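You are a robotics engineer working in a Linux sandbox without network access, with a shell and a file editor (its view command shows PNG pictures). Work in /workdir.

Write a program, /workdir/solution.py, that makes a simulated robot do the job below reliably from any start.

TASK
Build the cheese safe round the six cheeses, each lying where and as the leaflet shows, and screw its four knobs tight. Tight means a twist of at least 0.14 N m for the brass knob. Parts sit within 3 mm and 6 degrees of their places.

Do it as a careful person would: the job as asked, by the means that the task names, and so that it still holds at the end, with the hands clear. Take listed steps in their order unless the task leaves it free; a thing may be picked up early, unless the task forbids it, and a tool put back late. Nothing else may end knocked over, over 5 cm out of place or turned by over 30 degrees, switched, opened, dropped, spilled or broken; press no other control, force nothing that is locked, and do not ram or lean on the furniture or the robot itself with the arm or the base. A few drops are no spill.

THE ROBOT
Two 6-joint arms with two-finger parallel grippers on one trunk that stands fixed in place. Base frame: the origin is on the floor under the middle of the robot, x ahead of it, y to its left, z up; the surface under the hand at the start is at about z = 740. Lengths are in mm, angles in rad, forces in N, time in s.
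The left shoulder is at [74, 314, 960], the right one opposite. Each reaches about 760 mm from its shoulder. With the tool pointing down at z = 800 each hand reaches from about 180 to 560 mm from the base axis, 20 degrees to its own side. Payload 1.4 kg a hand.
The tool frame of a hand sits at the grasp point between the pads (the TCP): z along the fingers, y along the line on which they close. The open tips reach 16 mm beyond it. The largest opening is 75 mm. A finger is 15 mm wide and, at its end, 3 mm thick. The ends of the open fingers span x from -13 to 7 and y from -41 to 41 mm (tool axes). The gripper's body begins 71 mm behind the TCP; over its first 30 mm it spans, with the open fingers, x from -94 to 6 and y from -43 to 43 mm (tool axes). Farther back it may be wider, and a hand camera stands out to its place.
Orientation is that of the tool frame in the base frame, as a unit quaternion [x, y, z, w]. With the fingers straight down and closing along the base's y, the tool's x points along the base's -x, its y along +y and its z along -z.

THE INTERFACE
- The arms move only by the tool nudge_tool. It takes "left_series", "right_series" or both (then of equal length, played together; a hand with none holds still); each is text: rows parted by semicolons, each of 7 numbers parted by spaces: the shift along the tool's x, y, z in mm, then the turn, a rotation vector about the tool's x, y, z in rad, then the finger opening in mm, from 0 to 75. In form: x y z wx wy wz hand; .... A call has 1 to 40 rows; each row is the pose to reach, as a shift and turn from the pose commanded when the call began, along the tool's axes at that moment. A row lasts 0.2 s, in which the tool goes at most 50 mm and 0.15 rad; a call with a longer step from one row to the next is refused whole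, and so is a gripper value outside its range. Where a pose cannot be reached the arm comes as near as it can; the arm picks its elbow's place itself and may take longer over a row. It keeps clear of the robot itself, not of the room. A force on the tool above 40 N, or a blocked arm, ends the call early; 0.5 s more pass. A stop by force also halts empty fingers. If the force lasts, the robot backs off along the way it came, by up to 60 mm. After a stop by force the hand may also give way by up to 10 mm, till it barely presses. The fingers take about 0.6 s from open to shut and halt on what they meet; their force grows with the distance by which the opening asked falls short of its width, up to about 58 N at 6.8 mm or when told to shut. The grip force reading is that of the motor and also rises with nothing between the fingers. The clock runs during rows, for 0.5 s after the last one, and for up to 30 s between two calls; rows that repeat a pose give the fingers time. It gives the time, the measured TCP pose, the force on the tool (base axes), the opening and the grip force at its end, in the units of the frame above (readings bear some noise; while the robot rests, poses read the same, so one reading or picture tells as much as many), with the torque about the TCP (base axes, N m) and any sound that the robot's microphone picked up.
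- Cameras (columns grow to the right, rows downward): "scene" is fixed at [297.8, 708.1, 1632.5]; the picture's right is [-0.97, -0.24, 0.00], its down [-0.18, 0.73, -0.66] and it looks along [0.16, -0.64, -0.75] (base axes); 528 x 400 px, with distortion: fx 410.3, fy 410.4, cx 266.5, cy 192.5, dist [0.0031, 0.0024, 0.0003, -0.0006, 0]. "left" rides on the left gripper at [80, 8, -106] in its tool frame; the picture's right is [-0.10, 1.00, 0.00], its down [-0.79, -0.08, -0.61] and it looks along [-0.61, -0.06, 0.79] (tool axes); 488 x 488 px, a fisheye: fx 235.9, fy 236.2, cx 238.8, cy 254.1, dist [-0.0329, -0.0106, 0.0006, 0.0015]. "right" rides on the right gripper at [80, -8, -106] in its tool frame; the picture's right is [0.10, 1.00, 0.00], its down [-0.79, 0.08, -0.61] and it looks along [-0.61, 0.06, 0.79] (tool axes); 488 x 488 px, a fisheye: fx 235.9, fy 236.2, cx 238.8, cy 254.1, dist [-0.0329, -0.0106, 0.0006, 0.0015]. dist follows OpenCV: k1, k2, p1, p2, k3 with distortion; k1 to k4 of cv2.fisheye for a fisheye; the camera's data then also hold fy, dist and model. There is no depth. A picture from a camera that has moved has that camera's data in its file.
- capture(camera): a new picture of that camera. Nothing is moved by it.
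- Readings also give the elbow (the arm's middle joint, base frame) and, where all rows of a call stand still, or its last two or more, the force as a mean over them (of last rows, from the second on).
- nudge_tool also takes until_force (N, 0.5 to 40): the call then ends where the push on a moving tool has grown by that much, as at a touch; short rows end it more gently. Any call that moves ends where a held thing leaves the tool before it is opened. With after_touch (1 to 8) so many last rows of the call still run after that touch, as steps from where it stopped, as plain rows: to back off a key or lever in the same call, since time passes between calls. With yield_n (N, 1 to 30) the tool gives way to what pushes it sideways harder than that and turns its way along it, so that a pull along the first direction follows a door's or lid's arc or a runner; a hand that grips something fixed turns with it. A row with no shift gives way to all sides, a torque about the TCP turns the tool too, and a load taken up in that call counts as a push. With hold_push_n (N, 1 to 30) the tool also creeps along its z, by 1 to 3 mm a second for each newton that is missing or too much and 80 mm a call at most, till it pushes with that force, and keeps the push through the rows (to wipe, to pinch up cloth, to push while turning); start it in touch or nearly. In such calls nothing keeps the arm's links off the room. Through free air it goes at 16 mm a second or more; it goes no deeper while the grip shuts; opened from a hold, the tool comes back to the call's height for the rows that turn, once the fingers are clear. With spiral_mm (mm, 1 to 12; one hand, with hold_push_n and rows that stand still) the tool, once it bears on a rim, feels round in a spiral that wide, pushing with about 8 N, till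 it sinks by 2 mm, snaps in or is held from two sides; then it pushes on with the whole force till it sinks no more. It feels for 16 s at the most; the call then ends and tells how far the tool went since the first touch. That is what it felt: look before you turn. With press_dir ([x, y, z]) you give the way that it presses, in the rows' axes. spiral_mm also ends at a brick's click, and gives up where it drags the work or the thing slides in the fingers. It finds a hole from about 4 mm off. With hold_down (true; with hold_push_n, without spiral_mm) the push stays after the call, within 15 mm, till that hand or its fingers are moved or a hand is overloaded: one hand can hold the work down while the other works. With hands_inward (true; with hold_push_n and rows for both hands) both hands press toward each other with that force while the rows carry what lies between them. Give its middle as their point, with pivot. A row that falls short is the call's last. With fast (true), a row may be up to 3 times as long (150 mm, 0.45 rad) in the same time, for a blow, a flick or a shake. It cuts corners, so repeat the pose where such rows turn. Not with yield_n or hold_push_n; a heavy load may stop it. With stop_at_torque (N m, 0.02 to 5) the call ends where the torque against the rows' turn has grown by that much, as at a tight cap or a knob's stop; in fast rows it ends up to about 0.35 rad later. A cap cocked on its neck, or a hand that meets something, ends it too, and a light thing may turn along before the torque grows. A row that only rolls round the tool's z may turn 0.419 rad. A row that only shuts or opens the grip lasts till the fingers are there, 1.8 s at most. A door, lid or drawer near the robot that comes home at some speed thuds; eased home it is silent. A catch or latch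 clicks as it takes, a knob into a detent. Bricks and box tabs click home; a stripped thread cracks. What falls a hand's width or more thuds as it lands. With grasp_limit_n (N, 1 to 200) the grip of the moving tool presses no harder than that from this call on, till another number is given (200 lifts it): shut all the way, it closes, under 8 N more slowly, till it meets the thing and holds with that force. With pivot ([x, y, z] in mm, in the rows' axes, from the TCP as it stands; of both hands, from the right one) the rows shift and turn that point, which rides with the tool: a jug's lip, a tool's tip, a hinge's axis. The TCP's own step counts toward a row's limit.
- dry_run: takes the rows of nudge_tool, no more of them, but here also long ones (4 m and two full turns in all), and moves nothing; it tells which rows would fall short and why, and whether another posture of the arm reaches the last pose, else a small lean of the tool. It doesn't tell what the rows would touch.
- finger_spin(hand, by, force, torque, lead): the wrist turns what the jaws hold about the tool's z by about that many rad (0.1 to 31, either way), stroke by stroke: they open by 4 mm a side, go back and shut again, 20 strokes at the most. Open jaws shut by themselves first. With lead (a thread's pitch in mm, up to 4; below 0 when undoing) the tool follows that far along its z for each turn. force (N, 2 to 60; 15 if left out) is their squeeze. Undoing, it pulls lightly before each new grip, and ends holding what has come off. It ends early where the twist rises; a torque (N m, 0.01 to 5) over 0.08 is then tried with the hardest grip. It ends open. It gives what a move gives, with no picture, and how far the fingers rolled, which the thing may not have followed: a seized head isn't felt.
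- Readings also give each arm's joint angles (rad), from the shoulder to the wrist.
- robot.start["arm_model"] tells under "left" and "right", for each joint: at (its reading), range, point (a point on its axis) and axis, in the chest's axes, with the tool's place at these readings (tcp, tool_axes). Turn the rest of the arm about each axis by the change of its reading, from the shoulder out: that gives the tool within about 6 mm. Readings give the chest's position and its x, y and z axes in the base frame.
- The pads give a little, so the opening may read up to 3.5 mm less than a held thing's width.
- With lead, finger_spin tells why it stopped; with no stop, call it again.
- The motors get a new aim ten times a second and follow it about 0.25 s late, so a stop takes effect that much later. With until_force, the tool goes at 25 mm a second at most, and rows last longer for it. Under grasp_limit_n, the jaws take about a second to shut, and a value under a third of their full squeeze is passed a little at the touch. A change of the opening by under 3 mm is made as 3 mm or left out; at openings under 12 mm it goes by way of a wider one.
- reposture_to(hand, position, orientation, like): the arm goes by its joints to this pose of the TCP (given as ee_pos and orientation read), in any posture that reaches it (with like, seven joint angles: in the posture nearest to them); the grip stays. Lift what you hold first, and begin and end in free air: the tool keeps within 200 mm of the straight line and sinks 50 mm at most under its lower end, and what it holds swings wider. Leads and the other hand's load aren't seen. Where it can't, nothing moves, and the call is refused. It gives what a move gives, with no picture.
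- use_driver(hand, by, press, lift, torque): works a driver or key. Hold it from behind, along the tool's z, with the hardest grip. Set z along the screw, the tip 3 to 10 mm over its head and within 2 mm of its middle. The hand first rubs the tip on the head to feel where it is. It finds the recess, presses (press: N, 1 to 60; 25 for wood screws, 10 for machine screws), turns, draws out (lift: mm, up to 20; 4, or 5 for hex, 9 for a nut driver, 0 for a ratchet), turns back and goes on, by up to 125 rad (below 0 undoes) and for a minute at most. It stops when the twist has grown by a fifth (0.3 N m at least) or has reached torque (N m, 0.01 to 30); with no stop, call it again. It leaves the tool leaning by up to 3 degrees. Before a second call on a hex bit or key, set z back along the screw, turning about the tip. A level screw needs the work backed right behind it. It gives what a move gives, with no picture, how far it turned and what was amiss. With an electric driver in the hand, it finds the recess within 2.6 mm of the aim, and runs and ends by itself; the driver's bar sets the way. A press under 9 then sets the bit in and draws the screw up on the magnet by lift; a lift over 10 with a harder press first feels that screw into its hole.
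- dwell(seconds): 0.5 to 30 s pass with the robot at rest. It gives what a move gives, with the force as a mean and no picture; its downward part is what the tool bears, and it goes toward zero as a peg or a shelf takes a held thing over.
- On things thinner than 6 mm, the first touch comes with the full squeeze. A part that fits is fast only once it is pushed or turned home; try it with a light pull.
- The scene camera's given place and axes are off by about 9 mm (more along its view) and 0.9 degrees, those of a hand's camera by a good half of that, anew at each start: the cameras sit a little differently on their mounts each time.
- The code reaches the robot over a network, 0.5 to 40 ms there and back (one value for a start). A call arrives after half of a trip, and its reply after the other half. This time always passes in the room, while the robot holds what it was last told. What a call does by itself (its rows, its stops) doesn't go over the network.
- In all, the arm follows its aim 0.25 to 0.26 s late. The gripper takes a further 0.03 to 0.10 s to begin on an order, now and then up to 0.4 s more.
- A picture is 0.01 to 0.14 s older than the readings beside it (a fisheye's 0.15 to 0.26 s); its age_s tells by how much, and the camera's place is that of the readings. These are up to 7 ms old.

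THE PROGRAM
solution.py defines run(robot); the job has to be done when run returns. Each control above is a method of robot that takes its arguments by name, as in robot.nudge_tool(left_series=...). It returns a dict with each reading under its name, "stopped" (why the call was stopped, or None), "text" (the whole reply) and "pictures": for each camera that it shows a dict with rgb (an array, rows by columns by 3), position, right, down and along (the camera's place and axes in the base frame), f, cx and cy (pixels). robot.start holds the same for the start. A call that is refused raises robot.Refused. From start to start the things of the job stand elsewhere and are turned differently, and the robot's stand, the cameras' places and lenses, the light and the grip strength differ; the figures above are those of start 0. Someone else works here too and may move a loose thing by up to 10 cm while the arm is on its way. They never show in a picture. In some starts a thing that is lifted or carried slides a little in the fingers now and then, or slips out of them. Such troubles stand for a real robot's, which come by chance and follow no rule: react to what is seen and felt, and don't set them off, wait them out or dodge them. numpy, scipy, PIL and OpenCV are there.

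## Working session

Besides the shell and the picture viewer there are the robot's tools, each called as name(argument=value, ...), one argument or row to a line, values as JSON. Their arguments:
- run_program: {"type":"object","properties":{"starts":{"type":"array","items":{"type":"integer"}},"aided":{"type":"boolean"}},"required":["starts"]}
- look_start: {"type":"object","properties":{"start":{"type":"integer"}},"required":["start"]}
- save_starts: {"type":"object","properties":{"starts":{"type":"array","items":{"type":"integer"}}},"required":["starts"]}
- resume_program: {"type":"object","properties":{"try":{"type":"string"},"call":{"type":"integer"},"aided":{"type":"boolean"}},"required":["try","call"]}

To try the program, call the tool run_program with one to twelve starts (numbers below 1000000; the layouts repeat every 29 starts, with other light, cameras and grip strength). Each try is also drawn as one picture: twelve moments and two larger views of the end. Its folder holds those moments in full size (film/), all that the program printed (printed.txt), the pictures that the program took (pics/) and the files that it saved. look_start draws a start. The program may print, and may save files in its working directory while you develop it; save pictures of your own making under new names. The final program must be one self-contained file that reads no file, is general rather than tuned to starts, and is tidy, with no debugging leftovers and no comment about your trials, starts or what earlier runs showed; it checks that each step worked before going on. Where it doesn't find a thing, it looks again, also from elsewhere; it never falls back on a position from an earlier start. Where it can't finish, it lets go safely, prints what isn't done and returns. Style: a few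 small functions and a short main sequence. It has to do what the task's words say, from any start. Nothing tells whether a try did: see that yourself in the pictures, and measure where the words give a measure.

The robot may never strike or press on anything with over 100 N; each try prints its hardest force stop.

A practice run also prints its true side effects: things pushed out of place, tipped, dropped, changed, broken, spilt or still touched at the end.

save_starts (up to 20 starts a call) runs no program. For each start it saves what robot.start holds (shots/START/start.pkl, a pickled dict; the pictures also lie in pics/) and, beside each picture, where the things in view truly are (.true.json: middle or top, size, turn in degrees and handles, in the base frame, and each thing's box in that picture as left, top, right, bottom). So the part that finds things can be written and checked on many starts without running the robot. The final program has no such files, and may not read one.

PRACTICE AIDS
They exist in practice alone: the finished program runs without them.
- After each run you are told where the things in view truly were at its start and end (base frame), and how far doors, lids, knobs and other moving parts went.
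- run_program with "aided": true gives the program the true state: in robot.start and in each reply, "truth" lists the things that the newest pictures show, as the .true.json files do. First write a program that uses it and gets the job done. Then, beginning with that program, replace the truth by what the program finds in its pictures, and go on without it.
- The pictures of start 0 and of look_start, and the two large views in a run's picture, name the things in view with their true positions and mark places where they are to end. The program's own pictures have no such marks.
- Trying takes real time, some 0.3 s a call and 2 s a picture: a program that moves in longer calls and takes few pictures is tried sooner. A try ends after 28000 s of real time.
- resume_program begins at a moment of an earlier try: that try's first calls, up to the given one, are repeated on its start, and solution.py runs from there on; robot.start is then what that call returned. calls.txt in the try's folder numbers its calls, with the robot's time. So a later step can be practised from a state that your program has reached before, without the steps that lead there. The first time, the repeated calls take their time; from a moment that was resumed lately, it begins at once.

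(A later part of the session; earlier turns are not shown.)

```bash
cd /workdir && cat src/c_belief.py src/d_find.py
```

```text
# ---------------------------------------------------------------- what is known, and how pictures improve it

def spread(*values):
    """Six standard deviations from three in mm and three in degrees."""
    return np.array(values, float) * (1, 1, 1, DEG, DEG, DEG)


def lying(shift, turn):
    return spread(shift, shift, 0.25, 0.15, 0.15, turn)


class Belief:
    """The mean and covariance of all small unknown errors: of the arms, the cameras and the things."""

    def __init__(self):
        self.mean, self.cov = np.zeros(0), np.zeros((0, 0))
        self.things, self.arms = [], []

    def add(self, n):
        self.mean, self.cov = np.pad(self.mean, (0, n)), np.pad(self.cov, (0, n))
        return slice(len(self.mean) - n, len(self.mean))

    def reset(self, index, sigma):
        self.mean[index] = self.cov[index] = self.cov[:, index] = 0
        self.cov[index, index] = np.diag(np.square(sigma))

    def bodies(self):
        placed = [t for t in self.things if t.known and getattr(t.parent, "known", True)]
        return placed + [part for arm in self.arms for part in arm.parts]


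class Frame:
    """An uncertain pose that rides on a parent frame (None: the room)."""

    def __init__(self, belief, kind=None):
        self.belief, self.kind, self.shape, self.index = belief, kind, SHAPES.get(kind), belief.add(6)
        self.parent, self.pivot, self.rest, self.known = None, np.eye(4), np.eye(4), False

    def put(self, parent, local, sigma, pivot=None):
        self.parent, self.pivot, self.known = parent, local if pivot is None else pivot, True
        self.rest = inv(self.pivot) @ local
        self.belief.reset(self.index, sigma)
        return self

    def loosen(self, sigma):
        self.belief.cov = self.belief.cov.copy()
        self.belief.cov[self.index, self.index] += np.diag(np.square(sigma))

    def shift(self):
        return self.belief.mean[self.index][:3]

    def local(self):
        return self.pivot @ twist(self.belief.mean[self.index]) @ self.rest

    def pose(self):
        return self.local() if self.parent is None else self.parent.pose() @ self.local()

    def jacobian(self):
        """How the frame moves in the room (as a twist) with each unknown."""
        J = np.zeros((6, len(self.belief.mean))) if self.parent is None else self.parent.jacobian()
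        G = self.pose() @ inv(self.rest)
        R = G[:3, :3]
        J[:, self.index] = np.block([[R, np.cross(G[:3, 3], R.T).T], [0 * R, R]])
        return J

    def rides_on(self, frame):
        return self is frame or (self.parent is not None and self.parent.rides_on(frame))

    def with_riders(self):
        return [t for t in self.belief.things if t is self or (t.known and t.rides_on(self))]


class Linkage:
    """An arm whose true joint angles differ from the readings by offsets, sag, and a part that comes and goes."""

    OFFSET = np.array([0.4, 0.4, 0.5, 3.0, 1.6, 3.5]) * DEG
    SAG = np.array([0.0, 0.05, 0.05, 0.4, 0.4, 0.3]) * DEG
    SLACK = np.array([0.06, 0.06, 0.08, 0.15, 0.15, 0.3]) * DEG

    def __init__(self, belief, side, q, mount):
        self.belief, self.side, self.q, self.mount, self.tints = belief, side, q, mount, []
        self.offset, self.sag, self.slack = belief.add(6), belief.add(6), belief.add(6)
        self.foot, self.camera = Frame(belief), Frame(belief)
        self.parts = [Frame(belief, kind).put(self, np.eye(4), np.zeros(6)) for kind in ("finger+", "finger-", "palm")]
        for index, sigma in ((self.offset, self.OFFSET), (self.sag, 0.6 * self.SAG), (self.slack, self.SLACK)):
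            belief.reset(index, sigma)
        self.foot.put(None, np.eye(4), spread(2.5, 2.5, 3, 0.3, 0.8, 0), pose((60, 300 * side, 920)))
        self.camera.put(self, mount, spread(4, 4, 5, 0.4, 0.4, 0.4))
        points, axes, T = chain(side, ik(side, pose((400, 300 * side, 800), DOWN))[0])
        tie = np.eye(len(belief.mean))  # the readings are true where the hand points down ahead of the shoulder
        tie[self.foot.index, self.offset][:3] = np.cross(T[:3, 3] - points, axes).T
        belief.cov = tie @ belief.cov @ tie.T
        self.set_reading(q, 75.0)
        belief.arms.append(self)

    def set_reading(self, q, width):
        b, keep = self.belief, np.exp(-np.abs(q - self.q).sum() / 0.6)
        b.mean[self.slack] *= keep
        b.cov[self.slack] *= keep
        b.cov[:, self.slack] *= keep
        b.cov[self.slack, self.slack] += np.diag(self.SLACK ** 2 * (1 - keep ** 2))
        self.q, self.width, self.load, self.cache = q, width, gravity(*chain(self.side, q)), (None, None)
        for finger, sign in zip(self.parts, (1, -1)):
            finger.pivot = pose(sign * width / 2 * EY)

    def error(self, load):
        x = self.belief.mean
        return x[self.offset] + x[self.slack] + (self.SAG + x[self.sag]) * load

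    def links_at(self, q):
        """The true joint points, joint axes and tool pose for some readings."""
        F, (points, axes, T) = self.foot.pose(), chain(self.side, q + self.error(self.load))
        span = points[3] - points[1]
        lost = unit(span) * (unit(span) @ self.foot.shift()) * max(0, 1 - (UPPER + FORE - np.linalg.norm(span)) / FADE)
        points[3:] -= lost
        return apply(F, points), axes @ F[:3, :3].T, F @ shifted(T, -lost)

    def links(self):
        if self.cache[0] != self.belief.mean.tobytes():
            self.cache = self.belief.mean.tobytes(), self.links_at(self.q)
        return self.cache[1]

    def pose(self):
        return self.links()[2]

    def jacobian(self):
        points, axes, _ = self.links()
        J, S = self.foot.jacobian(), np.hstack([np.cross(points, axes), axes]).T
        J[:, self.offset], J[:, self.slack], J[:, self.sag] = S, S, S * self.load
        return J

    def rides_on(self, frame):
        return self is frame


def link_balls(points, axes):
    """Centres and radii of balls that cover an arm from its shoulder to its wrist."""
    upper, fore = np.linspace(points[1], points[2], 6), np.linspace(points[2], points[3], 7)
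    return np.vstack([upper, fore, points[4], points[4] + 45 * unit(np.cross(points[4] - points[3], axes[3]))]), 45.0


def tone(rgb):
    """Log brightness, log red over blue, and greenness."""
    r, g, b = np.moveaxis(np.log(rgb + 10), -1, 0)
    return np.stack([np.log(rgb.mean(-1) + 10), r - b, g - (r + b) / 2], -1)


class Picture:
    """A fisheye picture, with the readings of both arms at its time."""

    def __init__(self, data, arm):
        self.arm, self.readings = arm, [(a.q, a.width) for a in arm.belief.arms]
        self.focal, self.centre = np.array([data["f"], data["fy"]]), np.array([data["cx"] + 1.3, data["cy"] + 0.3])
        self.dist, self.raw = data["dist"], data["rgb"]
        self.rgb = cv2.GaussianBlur(self.raw.astype(np.float32), (0, 0), 0.6)
        tones = tone(self.rgb[20:230:3, 60:430:3]).reshape(-1, 3)
        arm.tints.append(np.percentile(tones[tones[:, 0] >= np.median(tones[:, 0]), 1], 20))
        self.cast = np.array([0, np.median(arm.tints) + 0.29, 0])

    def recall(self):
        """Sets the arms' models as they stood for this picture."""
        for arm, reading in zip(self.arm.belief.arms, self.readings):
            arm.set_reading(*reading)
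        return self

    def project(self, X):
        r = np.hypot(X[..., 0], X[..., 1]) + 1e-9
        angle = np.arctan2(r, X[..., 2])
        bent = angle * np.polyval([*self.dist[::-1], 1], np.minimum(angle, 1.5) ** 2)
        return X[..., :2] * (bent / r)[..., None] * self.focal + self.centre

    def shows(self, uv):
        return np.linalg.norm(uv - 243.5, axis=-1) < 233

    def tones(self, rgb):
        return tone(rgb) - self.cast * np.clip((252 - rgb.max(-1, keepdims=True)) / 20, 0, 1)

    def colours(self, uv):
        return cv2.remap(self.rgb, uv.astype(np.float32), None, cv2.INTER_CUBIC).clip(0, 255)


def cast_rays(picture, rays, owner=None, solid=None):
    """Distance, paint and upward share of the normal of what each ray meets first, its own solid aside."""
    belief, eye = picture.arm.belief, picture.arm.camera.pose()[:3, 3]
    depth = np.where(rays[:, 2] < -0.05, (TABLE - eye[2]) / np.minimum(rays[:, 2], -0.05), 1e4)
    on_table = np.all(np.abs(eye[:2] + depth[:, None] * rays[:, :2] - (470, -50)) < (340, 600), 1)
    paint, upward = np.where(on_table, PAINT["table"], PAINT["vague"]), np.ones(len(rays))
    for body in belief.bodies():
        T = body.pose()
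        origin, local = apply(inv(T), eye), rays @ T[:3, :3]
        for k, s in enumerate(body.shape.solids):
            to_centre = s.centre - origin
            near = np.maximum(local @ to_centre, 0) ** 2 > to_centre @ to_centre - s.radius ** 2
            near = np.flatnonzero(near if owner is None else near & ((owner != id(body)) | (solid != k)))
            if len(near):
                t, normal = s.hit(origin, local[near])
                first = t < depth[near]
                near = near[first]
                depth[near], paint[near], upward[near] = t[first], s.paint, normal[first] @ T[2, :3]
    for arm in belief.arms:
        if arm is not picture.arm:
            centres, radius = link_balls(*arm.links()[:2])
            t = rays @ (centres - eye).T
            t = np.where((t > 0) & (np.sum((centres - eye) ** 2, 1) - t ** 2 < radius ** 2), t, np.inf).min(1)
            paint[t < depth] = PAINT["vague"]
            depth = np.minimum(depth, t)
    return depth, paint, upward


def expected(paint, upward):
    tones = TONES[paint]
    tones[:, 0] -= np.where(paint == PAINT["black"], 0, 0.7 * (1 - np.clip(upward, 0, 1)))
    return tones


def visible_edges(picture, bodies):
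    """For each body, the edge points in view and the tones expected on their left and right."""
    C, rows = picture.arm.camera.pose(), []
    for body in bodies:
        T, s = body.pose(), body.shape
        to_eye = apply(inv(T), C[:3, 3]) - s.points
        far = np.linalg.norm(to_eye, axis=1)
        left, right = np.sum(s.left * to_eye, 1) / far, np.sum(s.right * to_eye, 1) / far
        crease = np.sum(s.left * s.right, 1) < 0.8
        use = (np.maximum(left, right) > 0) & (crease | (np.minimum(left, right) < 0)) & (far < 750)
        use &= picture.shows(picture.project(apply(inv(C) @ T, s.points))) & (s.paint != PAINT["vague"])
        i = np.flatnonzero(use)
        rows.append((i, np.full(len(i), id(body)), s.solid[i], s.paint[i], -unit(to_eye[i]) @ T[:3, :3].T, far[i],
                     np.column_stack([left[i], right[i]]), np.column_stack([s.left[i], s.right[i]]).reshape(-1, 2, 3) @ T[2, :3]))
    index, owner, solid, paint, rays, far, facing, upward = map(np.concatenate, zip(*rows))
    depth, behind, behind_up = cast_rays(picture, rays, owner, solid)
    sides = np.stack([expected(np.where(facing[:, k] > 0, paint, behind),
                               np.where(facing[:, k] > 0, upward[:, k], behind_up)) for k in (0, 1)], 1)
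    contrast = np.linalg.norm((sides[:, 0, :3] - sides[:, 1, :3]) / (0.3, 0.3, 0.15), axis=1)
    sliver = (facing.min(1) > 0) & (facing.min(1) < 0.12)
    seen = (depth > far - 2.0) & (contrast > 1) & ~sliver & ((behind != PAINT["vague"]) | (depth > far + 10) | (facing.min(1) > 0))
    return {b: (index[m], sides[m]) for b in bodies for m in [seen & (owner == id(b))] if m.sum() >= 6}


def edge_geometry(picture, body, index):
    """Where edge points fall in the picture, the edges' normals there, and how they shift with a twist of the body."""
    C, T = picture.arm.camera.pose(), body.pose()
    X = apply(T, body.shape.points[index])
    seen = apply(inv(C), X)
    uv = picture.project(seen)
    slope = (picture.project(seen[:, None] + 0.01 * C[:3, :3]) - uv[:, None]) / 0.01
    along = unit(np.einsum("ni,nij->nj", body.shape.along[index] @ T[:3, :3].T, slope))
    normal = along[:, ::-1] * (-1, 1)
    g = np.einsum("nij,nj->ni", slope, normal)
    return uv, normal, np.hstack([g, np.cross(X, g)])


def search_edges(picture, uv, normal, sides, sigma):
    """The likeliest edge on each normal: its offset in pixels and the belief in it."""
    reach = int(2.5 * sigma.max()) + 2
    steps = np.arange(-2 * reach - 4, 2 * reach + 5) / 2
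    profile = picture.colours(uv[:, None] + steps[:, None] * normal[:, None])
    tones, steps = picture.tones(profile), steps[4:-4]
    rise = np.linalg.norm(profile[:, 2:] - profile[:, :-2], axis=2)
    before, here, after = rise[:, 2:-4], rise[:, 3:-3], rise[:, 4:-2]
    offset = steps + 0.25 * np.clip((after - before) / np.maximum(2 * here - before - after, 1e-6), -1, 1)
    offset -= 0.2 * np.tanh(2 * (tones[:, :-8, 0] - tones[:, 8:, 0]))
    strength = (here / (profile[:, 4:-4].mean(2) + 25) / 0.1) ** 2
    misfit = sum(np.minimum((((t - sides[:, k, None, :3]) / sides[:, k, None, 3:]) ** 2).sum(2), 9)
                 for k, t in enumerate((tones[:, :-8], tones[:, 8:])))
    chance = ((here > before) & (here >= after)) * strength / (1 + strength) * np.exp(-misfit / 4)
    chance *= np.exp(-0.5 * (offset / sigma[:, None]) ** 2)
    best = np.arange(len(uv)), chance.argmax(1)
    return offset[best], chance[best] / (chance.sum(1) + 0.04)


def fit(picture, bodies, rounds=7, widest=12.0, jolt=0.0):
    """Fits the bodies' edges to the picture, updates the belief, and tells how well each body matched (0 to 1)."""
    belief, camera = picture.arm.belief, picture.arm.camera
    prior, scores, cov = belief.mean, {}, belief.cov
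    belief.mean = prior + jolt
    for n in range(rounds):
        if n in (0, rounds // 2, rounds - 2):
            edges = visible_edges(picture, bodies)
        H, pull, eye = np.zeros_like(cov), np.zeros_like(prior), camera.jacobian()
        for body, (index, sides) in edges.items():
            uv, normal, J = edge_geometry(picture, body, index)
            A = body.jacobian() - eye
            doubt = np.sqrt(np.maximum(np.sum(J @ (A @ belief.cov @ A.T) * J, 1), 0))
            sigma = np.hypot(0.7, np.minimum(doubt, widest) * max(0, 1 - n / (rounds - 2.0)) ** 2)
            offset, weight = search_edges(picture, uv, normal, sides, sigma)
            scores[body] = weight.mean(), len(index)
            weight *= min(1, 25 / (weight.sum() + 1e-6)) / (0.6 * sigma) ** 2
            H += A.T @ (J.T * weight) @ J @ A
            pull += A.T @ (J.T @ (weight * offset))
        cov = np.linalg.solve(np.eye(len(H)) + belief.cov @ H, belief.cov)
        belief.mean = prior + cov @ (pull + H @ (belief.mean - prior))
    belief.cov = (cov + cov.T) / 2
    return scores


def overall(scores):
    return sum(match * n for match, n in scores) / (sum(n for _, n in scores) + 3)


def best_fit(picture, bodies, tries, enough=0.7):
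    """Fits from several starting points, drawn from the belief, till one matches well."""
    belief, rng, results = picture.arm.belief, np.random.default_rng(0), []
    mean, cov = belief.mean, belief.cov
    while len(results) < tries and not (results and results[-1][0] > enough):
        belief.mean, belief.cov = mean, cov
        jolt = rng.multivariate_normal(0 * mean, cov, check_valid="ignore") if results else 0.0
        scores = fit(picture, bodies, 12, 8 if results else 12, jolt)
        results.append((overall(scores.values()), belief.mean, belief.cov))
    match, belief.mean, belief.cov = max(results, key=lambda result: result[0])
    return match


# ---------------------------------------------------------------- finding things on the table

CELL = 3.0
GRID = np.stack(np.meshgrid(np.arange(90, 880, CELL), np.arange(-760, 690, CELL), indexing="ij"), -1)
SYMMETRY = {"knob": 0, "white": 0, "yellow": 0, "square": 4, "pyramid": 4, "heart": 1, "post": 1}


def hidden_by(picture, bodies):
    """The pixels that these bodies or the other arm cover."""
    C, mask = picture.arm.camera.pose(), np.zeros(picture.raw.shape[:2], np.uint8)
    clouds = [apply(inv(C) @ b.pose(), s.rings.reshape(-1, 3)) for b in bodies for s in b.shape.solids if len(s.rings) > 1]
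    for arm in picture.arm.belief.arms:
        centres, radius = link_balls(*arm.links()[:2])
        clouds += [c + radius * np.vstack([np.eye(3), -np.eye(3)]) for c in apply(inv(C), centres) if arm is not picture.arm]
    for X in clouds:
        if np.linalg.norm(X.mean(0)) > 50 and X[:, 2].min() > -40:
            X = X[::len(X) // 40 + 1]
            cv2.fillConvexPoly(mask, cv2.convexHull(picture.project((X[:, None] + X).reshape(-1, 3)).astype(np.int32)), 1)
    return cv2.dilate(mask, np.ones((3, 3))) > 0


class Overhead:
    """Maps from above: how much each spot, at a given height, looks like a given paint in some pictures."""

    def __init__(self, pictures):
        self.views, self.spots, self.maps = [], {}, {}
        for picture in pictures:
            C, tones = picture.recall().arm.camera.pose(), picture.tones(picture.rgb)
            clear = picture.shows(np.moveaxis(np.indices(tones.shape[:2]), 0, 2))
            clear &= ~hidden_by(picture, picture.arm.belief.bodies())
            light, blue, green = np.median(tones[clear & (np.abs(tones[..., 1] + 0.3) < 0.12) & (tones[..., 0] > 4)], 0)
            dark = 10 / np.exp(tones[..., 0])
            misfit = ((np.maximum(tones[..., 1] - blue * (1 - dark + 10 / np.exp(light)), 0) / (0.08 + 0.3 * dark)) ** 2
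                      + ((tones[..., 2] - green) / (0.04 + 0.2 * dark)) ** 2 + (np.maximum(tones[..., 0] - light, 0) / 0.25) ** 4)
            self.views.append((picture, C, np.dstack([tones, 1 / (1 + (misfit / 4) ** 2), clear]).astype(np.float32)))

    def level(self, height):
        """For each picture, the tones and the likeness to the table over the grid, and their weight."""
        if height not in self.spots:
            self.spots[height] = []
            for picture, C, layers in self.views:
                X = apply(inv(C), np.dstack([GRID, np.full(GRID.shape[:2], TABLE + height)]))
                far, seen = np.linalg.norm(X, axis=2), cv2.remap(layers, picture.project(X).astype(np.float32), None, 1)
                weight = seen[..., 4] * (350 / far) ** 3 * (C[2, 3] - TABLE) / far
                self.spots[height].append((seen[..., :3], seen[..., 3], weight.astype(np.float32)))
        return self.spots[height]

    def likeness(self, paint, height):
        if (paint, height) not in self.maps:
            total, weights = 0.005 * (paint == PAINT["table"]), 0.01
            for tones, table, weight in self.level(height):
                misfit = np.sum(((tones - TONES[paint, :3]) / TONES[paint, 3:] / (1.8, 1.3, 1.3)) ** 2, 2)
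                total += weight * (1.4 * table if paint == PAINT["table"] else (1 - table ** 2) / (1 + (misfit / 6) ** 2))
                weights += weight
            self.maps[paint, height] = np.minimum(total / weights, 1).astype(np.float32)
        return self.maps[paint, height]

    def table_top(self, things):
        """Where the table's top is, with all that lies on it."""
        seen = cv2.morphologyEx(np.uint8(self.likeness(PAINT["table"], 0) > 0.5), cv2.MORPH_OPEN, np.ones((3, 3)))
        _, labels, stats, _ = cv2.connectedComponentsWithStats(seen)
        top = (labels == 1 + stats[1:, -1].argmax()) | covered(things)
        top[:int(np.percentile(top.argmax(0)[top.sum(0) > 100], 85))] = False  # the robot's stand is as blue
        return cv2.morphologyEx(np.pad(np.uint8(top), 20), cv2.MORPH_CLOSE, np.ones((35, 35)))[20:-20, 20:-20] > 0

    def candidates(self, thing, allowed, count):
        """The poses on the table at which the maps look most like the thing."""
        inside, around = top_view(thing)
        folds = SYMMETRY.get(thing.kind, 2)
        yaws = np.arange(0, 2 * np.pi / folds, (4 if thing.shape.high[0] > 60 else 12) * DEG) if folds else [0.0]

        def match(marks, yaw):
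            total = np.zeros(np.add(GRID.shape[:2], 120), np.float32)
            for x, y, height, paint in marks:
                i, j = 60 - np.round(rot(yaw * EZ)[:2, :2] @ (x, y) / CELL).astype(int)
                total[i:i + len(GRID), j:j + GRID.shape[1]] += self.likeness(paint, height)
            return total[60:-60, 60:-60] / len(marks)
        scores, found = np.array([(match(inside, a) * match(around, a)) ** 2 for a in yaws]) * allowed, []
        while len(found) < count and scores.max() > 0.02:
            k, i, j = np.unravel_index(scores.argmax(), scores.shape)
            found.append((flat(*GRID[i, j], TABLE, yaws[k]), scores.max()))
            turn = np.abs(np.angle(np.exp(1j * folds * (np.array(yaws) - yaws[k])))) / max(folds, 1)
            scores[turn < 0.5, max(i - 5, 0):i + 6, max(j - 5, 0):j + 7] = 0
        return found


def top_view(thing):
    """Marks (x, y, height, paint) on a thing and its riders as seen from above, and on the table round it."""
    shape = thing.shape
    low, high = shape.low[:2] - 14, shape.high[:2] + 14
    step = np.clip((high - low).max() / 60, 1, 3)
    xy = np.stack(np.meshgrid(*(np.arange(a, b, step) for a, b in zip(low, high)), indexing="ij"), -1)
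    height, paint = np.zeros(xy.shape[:2]), np.zeros(xy.shape[:2], np.uint8)
    rays = unit(np.dstack([xy, np.full(xy.shape[:2], -1e5)])).reshape(-1, 3)
    for part in thing.with_riders():
        T = inv(part.pose()) @ thing.pose()
        for solid in part.shape.solids:
            z = 1e5 + (solid.hit(apply(T, 1e5 * EZ), rays @ T[:3, :3].T)[0] * rays[:, 2]).reshape(height.shape)
            paint[z > height], height = solid.paint, np.maximum(height, z)
    depth, away = (cv2.distanceTransform(m.astype(np.uint8), cv2.DIST_L2, 3) * step for m in (paint > 0, paint == 0))
    marks, pick = np.dstack([xy, np.round(height / 8) * 8, paint]), np.random.default_rng(0).permutation
    rim = (depth > 2) & ((depth < 10) | (paint == PAINT["mat"]) | (height > 100))
    inside = [pick(marks[(paint == p) & rim])[:60] for p in np.unique(paint[rim]) if p not in (PAINT["hole"], PAINT["brass"] * (height.max() > 100))]
    around = pick(marks[(away > 3) & (away < 9)])[:50]
    around[:, 2] = np.round(shape.high[2] / 12) * 8
    return ([(x, y, z, int(p)) for x, y, z, p in group] for group in (np.vstack(inside), around))


def footprint(thing, T=None):
    low, high = thing.shape.low, thing.shape.high
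    corners = rect(*(high - low)[:2] / 2, *(high + low)[:2] / 2)
    return apply(thing.pose() if T is None else T, np.column_stack([corners, np.zeros(4)]))[:, :2]


def covered(things, T=None):
    mask = np.zeros(GRID.shape[:2], np.uint8)
    for thing in things:
        cv2.fillConvexPoly(mask, np.round((footprint(thing, T) - GRID[0, 0]) / CELL)[:, ::-1].astype(np.int32), 1)
    return mask > 0


def try_pose(thing, T, pictures, sigma):
    """Fits a thing from a guessed pose in the pictures that show it best, and tells how well it matched."""
    thing.put(None, T, sigma)
    group, worth = thing.with_riders(), []
    for picture in pictures:
        far = np.linalg.norm(picture.recall().arm.camera.pose()[:3, 3] - T[:3, 3])
        worth.append(sum(len(index) for index, _ in visible_edges(picture, group).values()) / far ** 2)
    best = [pictures[i] for i in np.argsort(worth)[::-1][:3] if worth[i] > 0]
    effort = (12, 12) if sigma[0] > 10 else (7, 5)
    return overall([score for picture in best for score in fit(picture.recall(), group, *effort).values()])


def find(things, pictures, least=0.55, sigma=lying(3, 5), table=None):
    """Looks for things that lie on the table; the best matches claim their places first."""
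    belief, offers = things[0].belief, []
    for thing in things:
        thing.known = False
    overhead = Overhead(pictures)
    others = [t for t in belief.things if t.known and t.parent is None]
    for kind in dict.fromkeys(t.kind for t in things):
        alike = [t for t in things if t.kind == kind]
        free = ~covered(others) & ((overhead.table_top(others) if table is None else table) | (alike[0].shape.high[0] > 60))
        guesses = overhead.candidates(alike[0], free, len(alike) + 3)
        if "rack" in kind:
            guesses += [(T @ flat(0, 0, 0, np.pi), likeness) for T, likeness in guesses]
        for T, likeness in guesses:
            saved = belief.mean.copy(), belief.cov.copy()
            match = try_pose(alike[0], T, pictures, sigma)
            offers.append((match + 0.3 * likeness, match, kind, T, alike[0].pose()))
            (belief.mean, belief.cov), alike[0].known = saved, False
    for _, match, kind, guess, T in sorted(offers, key=lambda offer: -offer[0]):
        thing = next((t for t in things if t.kind == kind and not t.known), None)
        if thing and match > least and all(np.linalg.norm((t.pose() - T)[:2, 3]) > 20 for t in things if t.known):
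            try_pose(thing, guess, pictures, sigma)
    note("  offers", [(o[2], round(o[1], 2), o[4][:2, 3].round()) for o in sorted(offers, key=lambda o: -o[0])[:3 * len(things)] if len(things) < 4])
```

```bash
cd /workdir && cat src/f_plan.py src/x_log.py src/x2.py dev.py go.sh fake.py
```

```text
# ---------------------------------------------------------------- grasps

Grasps = namedtuple("Grasps", "pick held width cost")  # tool poses in the thing's frame, as taken and once lifted


def pinch(point, yaw, tilt, lean=0.0):
    """The tool pose that puts the pads' ends round a point."""
    return pose(point, tool_frame(yaw * DEG, tilt * DEG, lean * DEG)) @ pose(-10 * EZ)


def side_grasps(height, sides, tilts=range(-20, 61, 10), skews=(0,)):
    """Grasps across upright sides, each given as (yaw, width, x, y). A skewed grasp turns the thing as it shuts."""
    for (yaw, width, x, y), half_turn, tilt, skew in itertools.product(sides, (0, 180), (*tilts, 55), skews):
        point = (x, y, max(height, 4.2 + 6 * np.cos(tilt * DEG) + 6.5 * abs(np.sin(tilt * DEG)), 20 * (tilt == 55)))
        yield (pinch(point, yaw + half_turn + skew, tilt), pinch(point, yaw + half_turn, tilt),
               width * (1 + abs(skew) / 75), ((tilt - 15) / 30) ** 2 + abs(skew) / 4 + 10 * (tilt == 55))


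def round_grasps(height, width):
    return side_grasps(height, [(yaw, width, 0, 0) for yaw in range(0, 180, 15)])


def log_grasps():
    for yaw, tilt, lean, y in itertools.product((90, 270), range(-20, 51, 10), range(-24, 25, 12), (0, -11, 11)):
        tool = pose((0, y, 13.2), rot(lean * DEG * EY)) @ pinch((0, 0, 1.8 + abs(lean) / 5), yaw, tilt)
        yield tool, tool, 32, ((tilt - 15) / 30) ** 2 + (lean / 10) ** 2 + abs(y) / 20


def panel_grasps(depth=18):
    """Pinches on the top bar. One that leans lets the panel swing into line with the pads as it leaves its slot."""
    for yaw, tilt, lean in itertools.product((0, 180), range(-20, 51, 10), np.array([0, 10, -10, 15, -15, 20, -20, 25, -25]) * DEG):
        held, width = pinch((0, 0, PANEL_HEIGHT + 6 - depth), yaw, tilt), 8 / np.cos(lean) + depth * abs(np.tan(lean))
        edge = np.array([0, 4 * np.sign(lean), PANEL_HEIGHT])
        swing = pose(edge, rot(lean * EX)) @ pose(-edge - np.sign(lean) * (width - 8) / 2 * EY)
        yield swing @ held, held, width, ((tilt - 15) / 30) ** 2 + (lean / 0.25) ** 2


def base_grasps(depth=8):
    """Pinches on the base's walls, with the corner of one fingertip wedged in a socket."""
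    for (x, y), yaw, tilt in itertools.product(CORNERS, range(0, 360, 90), range(15, 51, 5)):
        out = np.sign((x, y)) * 14.25 * ((1, 0) if yaw % 180 else (0, 1))
        corner = flat(x + out[0], y + out[1], BASE_TOP - depth, yaw * DEG) @ pose(depth * (np.tan(min(tilt, 45) * DEG) - 1) * EX)
        tool = corner @ pose(R=tool_frame(0, tilt * DEG)) @ pose((-6, 0, -16))
        yield tool, tool, 11.5, ((tilt - 35) / 12) ** 2


def rack_grasps():
    """Pinches on the wall of the panel rack, with one finger in an outer slot."""
    for x, y, yaw, tilt, lean in itertools.product((-40, 0, 40), (-69, 69), (0, 180), (10, 25, 40), range(-20, 21, 5)):
        tool = pose((x, y, RACK_TOP - 5), rot(lean * DEG * EX)) @ pinch((0, 0, 0), yaw, tilt) @ pose(-6 * EZ)
        yield tool, tool, 14, (lean / 12) ** 2 + abs(x) / 80


GRASPS = {kind: Grasps(*map(np.array, zip(*grasps))) for kind, grasps in {
    "white": round_grasps(13, 46), "yellow": round_grasps(11, 46), "knob": round_grasps(11, 22),
    "roof": round_grasps(21, 23), "log": log_grasps(), "short": panel_grasps(), "long": panel_grasps(),
    "square": side_grasps(10, [(0, 46, 0, 0), (90, 46, 0, 0)], skews=(0, -20, 20)),
    "pyramid": side_grasps(9, [(0, 46, 0, 0), (90, 46, 0, 0)], skews=(0, -20, 20)),
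    "heart": side_grasps(10, [(90, 50, 0, 8)], skews=(0, -20, 20)),
    "shelf": side_grasps(SHELF_TOP - 8, [(0, 49, 0, 0)]),
    "post": side_grasps(POST_HEIGHT - 28, [(0, 26, 0, 0), (90, 26, 0, 0)]),
    "base": base_grasps(), "panel rack": rack_grasps()}.items()}


# ---------------------------------------------------------------- room to move

MARGINS = (1, 2, 4, 7, 12, 20)
FINGER_GAP = 5.0


class Terrain:
    """Height maps, a cell to the mm, of all that stands in the room; each is widened by one of the margins."""

    def __init__(self, fixed, things):
        top = fixed.copy()
        solids = [apply(t.pose(), s.rings.reshape(-1, 3)) for t in things for s in t.shape.solids if len(s.rings) > 1]
        for P in sorted(solids, key=lambda P: P[:, 2].max()):
            cv2.fillConvexPoly(top, cv2.convexHull(np.int32(P[:, 1::-1] - GRID[0, 0, ::-1] + 0.5)), P[:, 2].max())
        self.maps = [cv2.dilate(top, cv2.getStructuringElement(cv2.MORPH_ELLIPSE, (2 * m + 1,) * 2)) for m in MARGINS]

    def clearance(self, P, drop=0.0):
        """The widest margin that each cloud of points keeps, if they all sank by `drop`."""
        i, j = (np.clip(P[..., k] - GRID[0, 0, k] + 0.5, 0, self.maps[0].shape[k] - 1).astype(int) for k in (0, 1))
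        return np.take((0, *MARGINS), sum((top[i, j] < P[..., 2] - drop).all(-1) for top in self.maps))


def placed(cloud, poses):
    return cloud @ np.swapaxes(poses[..., :3, :3], -1, -2) + poses[..., None, :3, 3]


def hand_cloud(opening):
    """Points on the hand for one or many openings."""
    clouds = [SHAPES[kind].cloud for kind in ("finger+", "finger-", "palm")]
    side = np.repeat([0.5, -0.5, 0], [len(c) for c in clouds])
    return np.vstack(clouds) + np.multiply.outer(opening, side)[..., None] * EY


HAND_SAG = np.clip(0.06 * np.linalg.norm(hand_cloud(0) - 16 * EZ, axis=1), 0.5, 8)


def above(tools, by):
    """Poses drawn back from grasps: upward, and a little along the fingers."""
    return shifted(tools, by * unit(EZ - 0.8 * tools[..., :3, 2]))


def awkwardness(arm, tools, opening, rise, terrain=None):
    """A cost for each tool pose that grows near the arm's limits and near obstacles; infinite where it won't do."""
    margin = np.min([arm.reach(T) for T in (tools, shifted(tools, rise * EZ), above(tools, 35))], 0)
    cost = np.where(margin > 0.05, 0.15 / np.maximum(margin, 0.05), np.inf)
    for T in arm.blocked:
        cost += 4 * (np.linalg.norm((tools - T)[..., :3, :] * (200, 200, 200, 1), axis=(-1, -2)) < 130)
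    if terrain:
        fits = np.isfinite(cost)
        cloud = hand_cloud(np.broadcast_to(opening, cost.shape)[fits])
        room = np.min([terrain.clearance(placed(cloud, T), HAND_SAG) for T in (tools[fits], above(tools[fits], 20))], 0)
        cost[fits] += np.where(room > 0, 8 / np.maximum(room, 1), np.inf)
    return cost


def arm_balls(arm, q):
    """Centres of balls of 50 mm radius that cover an arm and its hand."""
    points, axes, T = arm.links_at(q)
    hand = [(-44, 0, -125), (-44, 0, -75), (-10, 0, -30), (25, 0, -125), (85, 0, -120)]
    return np.vstack([link_balls(points, axes)[0], apply(T, hand)])


def path_room(arm, path, terrain):
    """The least clearance along a path, as a share of what is wanted there; less is wanted near its ends."""
    tools, cloud = np.array([arm.links_at(q)[2] for q in path]), hand_cloud(max(arm.width, arm.opening))
    if arm.held:
        cloud = np.vstack([cloud, apply(arm.held.local(), arm.held.shape.cloud)])
    P = placed(cloud, tools)
    wanted = 0.12 * np.minimum(*(np.linalg.norm(P - end, axis=2).max(1) for end in P[[0, -1]]))
    share = terrain.clearance(P, np.minimum(wanted, 15)[:, None]) / np.clip(wanted, 0.1, 12)
    for other in arm.belief.arms:
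        if other is not arm:
            mine = np.concatenate([P[:, ::8], [arm_balls(arm, q) for q in path]], 1)
            apart = np.linalg.norm(mine[:, :, None] - arm_balls(other, other.q), axis=3).min(2) - 50
            apart[:, P[:, ::8].shape[1]:] -= 50
            share = np.minimum(share, apart.min(1) / np.clip(wanted, 0.1, 25))
    return share[wanted > 1.5].min(initial=1)


def route(arm, goal, terrain):
    """A smooth path in joint space to a pose; it rises over what is in the way."""
    ends, rng = np.array([ik(arm.side, arm.aim)[0], arm.joints_for(goal)]), np.random.default_rng(0)
    t, best = np.linspace(0, 1, 41)[:, None], (0, None)
    blend = np.array([1, 5, 10, 10, 5, 1]) * t ** np.arange(6) * (1 - t) ** np.arange(5, -1, -1)
    for n in range(80):
        vias = []
        for q in ends:
            T, rise = fk(arm.side, q), min(25 * n, 260) * rng.uniform(0.2, 1)
            inward = unit(((60, 300 * arm.side, 0) - T[:3, 3]) * (1, 1, 0)) * rng.uniform(-0.1, 0.7)
            via = ik(arm.side, shifted(T, rise * (EZ + inward)))[0]
            vias += [np.clip(via, Q_LOW + (0, 0, 0.35, 0, 0, 0), Q_HIGH - 0.03)] * 2
        path = blend @ [ends[0], *vias, ends[1]]
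        best = max(best, (path_room(arm, path, terrain), path), key=lambda option: option[0])
        if best[0] > 0.95 - n / 100:
            return best[1]
    raise Trouble("no free path for the %s arm" % arm.hand)


import pickle, time, os, io, json
class Spy:
    def __init__(s, robot, n=0): s.r, s.start, s.Refused, s.log, s.n = robot, robot.start, robot.Refused, [robot.start], n
    def __getattr__(s, name):
        def call(**kw):
            s.n += 1
            r = getattr(s.r, name)(**kw); k = dict(r, call=name, args=kw, n=s.n)
            k.pop("pictures", None)
            if "t" in r: Spy.t = r["t"]
            if r.get("stopped") or "out of reach" in r.get("text", ""): note("!!", r.get("stopped"), [l for l in r["text"].split("\n") if "reach" in l])
            s.log.append(k); s.last = r; return r
        return call
Spy.t, Spy.robot = 0, None
T0 = time.time()
np.set_printoptions(precision=2, suppress=True, linewidth=200)
def note(*a):
    with open("notes.txt", "a") as f:
        print("[%4d %5.0f]" % (Spy.robot.n, Spy.t), *[round(float(x), 2) if isinstance(x, (float, np.floating)) else x for x in a], file=f)
Picture.__getstate__ = lambda s: {k: v for k, v in s.__dict__.items() if k != "rgb"}
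Picture.__setstate__ = lambda s, d: s.__dict__.update(d, rgb=cv2.GaussianBlur(d["raw"].astype(np.float32), (0, 0), 0.6))
class Dump(pickle.Pickler):
    def persistent_id(s, o):
        if isinstance(o, Spy): return "robot"
        if isinstance(o, dict) and "left_ee_pos" in o and "pictures" in o: return "start"
        if isinstance(o, Shape): return "shape:" + next(k for k, v in SHAPES.items() if v is o)
        if isinstance(o, type) and globals().get(o.__name__) is o and o.__module__ == Spy.__module__: return "class:" + o.__name__
class Load(pickle.Unpickler):
    def persistent_load(s, k):
        return Spy.robot if k == "robot" else getattr(Spy.robot, "start", None) if k == "start" else SHAPES[k[6:]] if k.startswith("shape:") else globals()[k[6:]]
def checkpoint(job, name):
    import gzip
    with gzip.open("ck_%s.pkl" % name, "wb", 1) as f: Dump(f).dump((Spy.robot.n, job))
    note("CHECKPOINT", name)
def restore(path):
    import gzip
    n, job = Load(gzip.open(path, "rb")).load()
    if Spy.robot: Spy.robot.n = n
    job.map_room(job.table)
    return job
def snap(picture, bodies):
    os.makedirs("snaps", exist_ok=True)
    rows = []
    for b, (i, s) in visible_edges(picture, bodies).items():
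        uv, nrm, J = edge_geometry(picture, b, i); o, w = search_edges(picture, uv, nrm, s, np.full(len(i), .7))
        rows.append((b.kind, uv.astype(np.float32), w.astype(np.float16)))
    pickle.dump((cv2.imencode(".jpg", picture.raw[..., ::-1], [1, 95])[1], rows), open("snaps/%04d.pkl" % Spy.robot.n, "wb"))
def brief(T):
    return np.append(T[:3, 3], rotvec(T[:3, :3]) / DEG).round(1)
def run(robot):
    conf = json.load(open("/workdir/tmp/conf.json"))
    Spy.robot = robot = Spy(robot)
    try:
        job = restore(conf["load"]) if conf.get("load") else None
        experiment(robot, job)
    except Exception:
        import traceback; note(traceback.format_exc())
    finally:
        pickle.dump(robot.log[1:], open("log.pkl", "wb")); note("real time", time.time() - T0, "cpu", time.process_time(), "MB", __import__("resource").getrusage(0).ru_maxrss // 1024)
def print(*a): note("PRINT", *a) if not str(a[0]).startswith("Trouble") else 0
def experiment(robot, job):
    stage = json.load(open("/workdir/tmp/conf.json")).get("load", "ck_none.pkl").split("ck_")[-1][:-4]
    if job is None:
        job = Job(robot); survey(job); checkpoint(job, "survey")
    for arm in job.arms:
        arm.__dict__.setdefault("blocked", []); arm.reply = robot.start if stage != "none" else arm.reply
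    job.__dict__.setdefault("rack", job.things[4])
    try:
        if stage in ("none", "survey", "cleared"):
            persist(job, bring_base); checkpoint(job, "based")
        build(job)
        note("ALL DONE")
    except Trouble as trouble:
        note("NOT DONE", trouble); checkpoint(job, "failed")
    stand_clear(job)
    for t in job.things:
        if t.parent is job.base: note("final", t.kind, brief(t.local()))
import glob, pickle, json, os, sys, time
from tools import montage
for f in sorted(glob.glob('/workdir/src/[a-h]_*.py')): exec(compile(open(f).read(),f,'exec'))
np.set_printoptions(precision=2,suppress=True,linewidth=170)
def start(s): return pickle.load(open('/workdir/shots/%d/start.pkl'%s,'rb'))
def log(run,s='*'): return pickle.load(open(glob.glob('/workdir/runs/%03d_start%s/log.pkl'%(run,s))[0],'rb'))
def cam_pose(p): return pose(p["position"], np.column_stack([p["right"], p["down"], p["along"]]))
def truth(s):
    T=[]
    for f in glob.glob('/workdir/shots/%d/pics/*.true.json'%(s%29)):
        for t in json.load(open(f))['things']:
            if not any(u['name']==t['name'] and np.linalg.norm(np.subtract(u['centre'],t['centre']))<3 for u in T): T.append(t)
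    return T
def reading(r,h):
    T=fk(SIDE[h],np.delete(r[h+'_joint angles'],2)); T[:3,3]=r[h+'_ee_pos']; return T
def world(r):
    b=Belief(); arms={}
    for h in SIDE:
        T=reading(r,h); arms[h]=Linkage(b,SIDE[h],ik(SIDE[h],T)[0],inv(T)@cam_pose(r['pictures'][h]))
    return b,arms
def take(arm,p,w=75.0):
    arm.set_reading(ik(arm.side,cam_pose(p)@inv(arm.mount))[0],w); return Picture(p,arm)
def overlay(pic,bodies,scale=3,box=None,found=True):
    im=(255*(pic.raw[...,::-1]/255.)**.75).astype(np.uint8)
    if box is None: box=(0,0,488,488)
    x0,y0,x1,y1=box
    im=cv2.resize(im[y0:y1,x0:x1],None,fx=scale,fy=scale,interpolation=cv2.INTER_CUBIC)
    for b,(i,s) in visible_edges(pic,bodies).items():
        uv,n,J=edge_geometry(pic,b,i); o,w=search_edges(pic,uv,n,s,np.full(len(i),.7))
        for p,ww in zip(uv,w):
            cv2.circle(im,tuple((((p-(x0,y0)+.5)*scale-.5)*16).astype(int)),16 if scale<5 else 24,(0,255,0) if ww>.5 else (0,0,255),-1,cv2.LINE_AA,4)
    return im[::-1,::-1].copy()
def crop(pic,body,bodies=None,size=480):
    uv=pic.project(apply(inv(pic.arm.camera.pose())@body.pose(),body.shape.points)); c=(uv.min(0)+uv.max(0))/2; r=int(min(243,(uv.max(0)-uv.min(0)).max()/2+6))
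    c=np.clip(c,r,488-r).astype(int)
    im=overlay(pic,bodies or [body],size/(2*r),(c[0]-r,c[1]-r,c[0]+r,c[1]+r)); return cv2.resize(im,(size,size))
KIND={'short gauze panel':'short','marble base':'base','wooden roof':'roof','round white cheese':'white','log cheese':'log','slatted shelf':'shelf','heart cheese':'heart','long gauze panel':'long','grooved post':'post','pyramid cheese':'pyramid','round yellow cheese':'yellow','square cheese':'square'}
def true_pose(t):
    k=KIND[t['name']]; return flat(*t['centre'][:2],t['foot_top_z'][0]+(TENON if k=='post' else 0),t['yaw']*DEG)
def from_truth(b,T):
    for t in T:
        k=KIND[t['name']]; b.things.append(Frame(b,k).put(None,true_pose(t),lying(.6,.5) if k not in('post','short','long') else spread(.6,.6,1.5,.5,.5,.5)))
    for k,ns in (('post rack',('post',)),('panel rack',('short','long'))):
        P=[t.pose() for t in b.things if t.kind in ns]
        if len(P)==4: b.things.append(Frame(b,k).put(None,flat(*np.mean(P,0)[:2,3],TABLE,yaw_of(P[0])),lying(1,.6)))
def shots(L):
    last=L[0]
    for r in L:
        if 'left_width' in r: last=r
        for h,p in r.get('pictures',{}).items():
            if h in SIDE: yield h,p,last
def retake(arms,h,p,last):
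    for o in SIDE:
        if o!=h: arms[o].set_reading(ik(SIDE[o],reading(last,o))[0],last[o+'_width'])
    return take(arms[h],p,last[h+'_width'])
def pixel_rays(pic,uv):
    d=(uv-pic.centre)/pic.focal; r=np.linalg.norm(d,axis=-1)+1e-9; t=r.copy()
    for _ in range(6): t=r/np.polyval([*pic.dist[::-1],1],t*t)
    return np.concatenate([d*(np.sin(t)/r)[...,None],np.cos(t)[...,None]],-1)
def paint_samples(pic):
    uv=np.stack(np.meshgrid(np.arange(0,488,2.),np.arange(0,340,2.)),-1); C=pic.arm.camera.pose()
    R=pixel_rays(pic,uv).reshape(-1,3)@C[:3,:3].T; d,p,u=cast_rays(pic,R); X=C[:3,3]+R*d[:,None]
    code=(p*3+np.where(u>.9,0,np.where(abs(u)<.35,1,2))).reshape(uv.shape[:2]).astype(np.uint8); k=np.ones((3,3),np.uint8)
    ok=((cv2.erode(code,k)==cv2.dilate(code,k))&pic.shows(uv)).ravel()&(d<600)&((p!=0)|((X[:,0]>330)&(X[:,0]<700)&(X[:,1]>-550)&(X[:,1]<450)))
    return code.ravel()[ok],tone(pic.rgb[:340:2,::2]).reshape(-1,3)[ok]
def log(run,s='*'):
    L=pickle.load(open(glob.glob('/workdir/runs/%03d_start%s/log.pkl'%(run,s))[0],'rb'))
    for r in L:
        for p in r.get('pictures',{}).values():
            if p['rgb'].ndim<3: p['rgb']=cv2.imdecode(p['rgb'],1)
    return L
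exec(compile(open('/workdir/src/x_log.py').read(),'x_log','exec'))
del print; sys.tracebacklimit=-4 if 0 else 8
def note(*a): print(*[round(float(x), 2) if isinstance(x, (float, np.floating)) else x for x in a])
def rdir(run,s='*'): return glob.glob('/workdir/runs/%03d_start%s'%(run,s))[0]
def ck(run,name,s='*'): return restore(rdir(run,s)+'/ck_%s.pkl'%name)
def snaps(run,ns,s='*',cols=3,size=520,kinds=None,dots=True,half=None):
    ims=[]
    for n in ns:
        j,rows=pickle.load(open(rdir(run,s)+'/snaps/%04d.pkl'%n,'rb')); im=(255*(cv2.imdecode(j,1)/255.)**.7).astype(np.uint8)
        sel=[r[1] for r in rows if (r[0] in kinds if kinds else not r[0].startswith('finger'))] or [np.array([[0,0],[487,487.]])]
        uv=np.vstack(sel); c=(uv.min(0)+uv.max(0))/2; r=half or int(min(243,(uv.max(0)-uv.min(0)).max()/2+25)); c=np.clip(c,r,488-r).astype(int); k=size/(2*r)
        im=cv2.resize(im[c[1]-r:c[1]+r,c[0]-r:c[0]+r],(size,size),interpolation=cv2.INTER_CUBIC)
        for kind,uv,w in rows*dots:
            for p,ww in zip(uv,w): cv2.circle(im,tuple((((p-c+r+.5)*k-.5)*16).astype(int)),18,(0,255,0) if ww>.5 else (0,0,255),-1,cv2.LINE_AA,4)
        ims.append(im[::-1,::-1].copy())
    montage(ims,cols,labels=ns)
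def plan_view(job,k=.6):
    im=np.where(job.table[...,None],(90,60,40),(20,20,20)).astype(np.uint8); im=cv2.resize(im,None,fx=3*k,fy=3*k,interpolation=0)
    for t in sorted([t for t in job.things if t.known],key=lambda t:t.pose()[2,3]+t.shape.high[2]):
        P=cv2.convexHull(((apply(t.pose(),t.shape.cloud)[:,1::-1]-GRID[0,0,::-1])*k).astype(np.int32)); cv2.polylines(im,[P],True,(255,255,255),1)
    im=im[::-1,::-1].copy()
    for t in job.things:
        if t.known and t.kind in SMALL:
            p=(t.pose()[1::-1,3]-GRID[0,0,::-1])*k; cv2.putText(im,t.kind[:2],(int(im.shape[1]-p[0]-7),int(im.shape[0]-p[1]+3)),0,.35,(0,255,255),1)
    return im
#!/bin/bash
# usage: go.sh experiment [run checkpoint [start]]
cd /workdir; ./build.sh $1 >/dev/null
if [ -n "$2" ]; then d=$(ls -d runs/$(printf %03d $2)_start${4:-*}); echo "{\"load\": \"/workdir/$d/ck_$3.pkl\"}" > tmp/conf.json; echo $d $(grep "CHECKPOINT $3\$" $d/notes.txt); else echo '{}' > tmp/conf.json; fi
"""Offline dry run of the planning with perfect arms: python fake.py run start [checkpoint]"""
import dev,sys,time
from dev import *
G=vars(dev); LOG=[]
class R:
    class Refused(Exception): pass
def play(moves,rest=1,**o):
    for arm,aims in moves.items():
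        last=arm.aim
        for T in aims:
            d,a=gap(last,T); last=T
            assert d<=(150 if o.get('fast') else 50) and a<=(.45 if o.get('fast') else .15),(d,a)
            if ik(arm.side,T)[1]<-.01: raise Trouble('FAKE out of reach %.2f'%ik(arm.side,T)[1])
        G['simt']+=.2*(len(aims)+rest)+.5
        arm.aim=aims[-1]; w=arm.opening or getattr(arm,'want',21)
        arm.set_reading(ik(arm.side,arm.aim)[0],w); arm.reply={arm.hand+'_moment':[0,0,.3],arm.hand+'_grip_force':0}
    if 'stop_at_torque' in o: G['simt']+=100; return True
    return False
def observe(arm,thing,*o): return .8
real_reach=dev.reach_for
def reach_for(job,arm,thing,g):
    real_reach(job,arm,thing,g); arm.want=8 if thing.kind in PANELS and GRASPS[thing.kind].width[g]<13 else GRASPS[thing.kind].width[g]
real_screw=dev.screw
def screw(job,knob):
    for a in job.arms: a.want=21
    real_screw(job,knob)
def note(*a):
    if str(a[0]).split()[0] in('PICK','TROUBLE','trouble','site','PULL','RACK','SCREW','NOT','SEARCH'): LOG.append(' '.join(str(round(float(x),1) if isinstance(x,(float,np.floating)) else x) for x in a))
G.update(play=play,observe=observe,reach_for=reach_for,screw=screw,note=note,checkpoint=lambda *a:0,print=lambda *a:0,simt=0,search=lambda job:0)
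def dry(run,s,name='survey'):
    job=ck(run,name,s); LOG.clear(); G['simt']=0; t=time.time()
    job.__dict__.setdefault("rack", job.things[4])
    for a in job.arms: a.robot=R; a.__dict__.setdefault('blocked',[])
    for th in job.missing(): print('missing',th.kind); job.things.remove(th)
    try:
        if name=='survey': dev.persist(job,dev.bring_base)
        dev.build(job); dev.stand_clear(job); res='ok'
    except Trouble as e: res='FAILED %s'%e
    picks=[l.split() for l in LOG if l.startswith('PICK')]
    print(s,res,'picks',len(picks),'sim %d cpu %d'%(G['simt'],time.time()-t),[l for l in LOG if l.startswith('site')][:1],[l[5:] for l in LOG if l.startswith(('RACK','SCREW'))],sorted({l for l in LOG if l.lower().startswith('trouble')}),flush=True)
    return job
if __name__=='__main__':
    for s in sys.argv[2].split(','):
        dry(int(sys.argv[1]),int(s))
        if len(sys.argv)>3: print('\n'.join(LOG))
```

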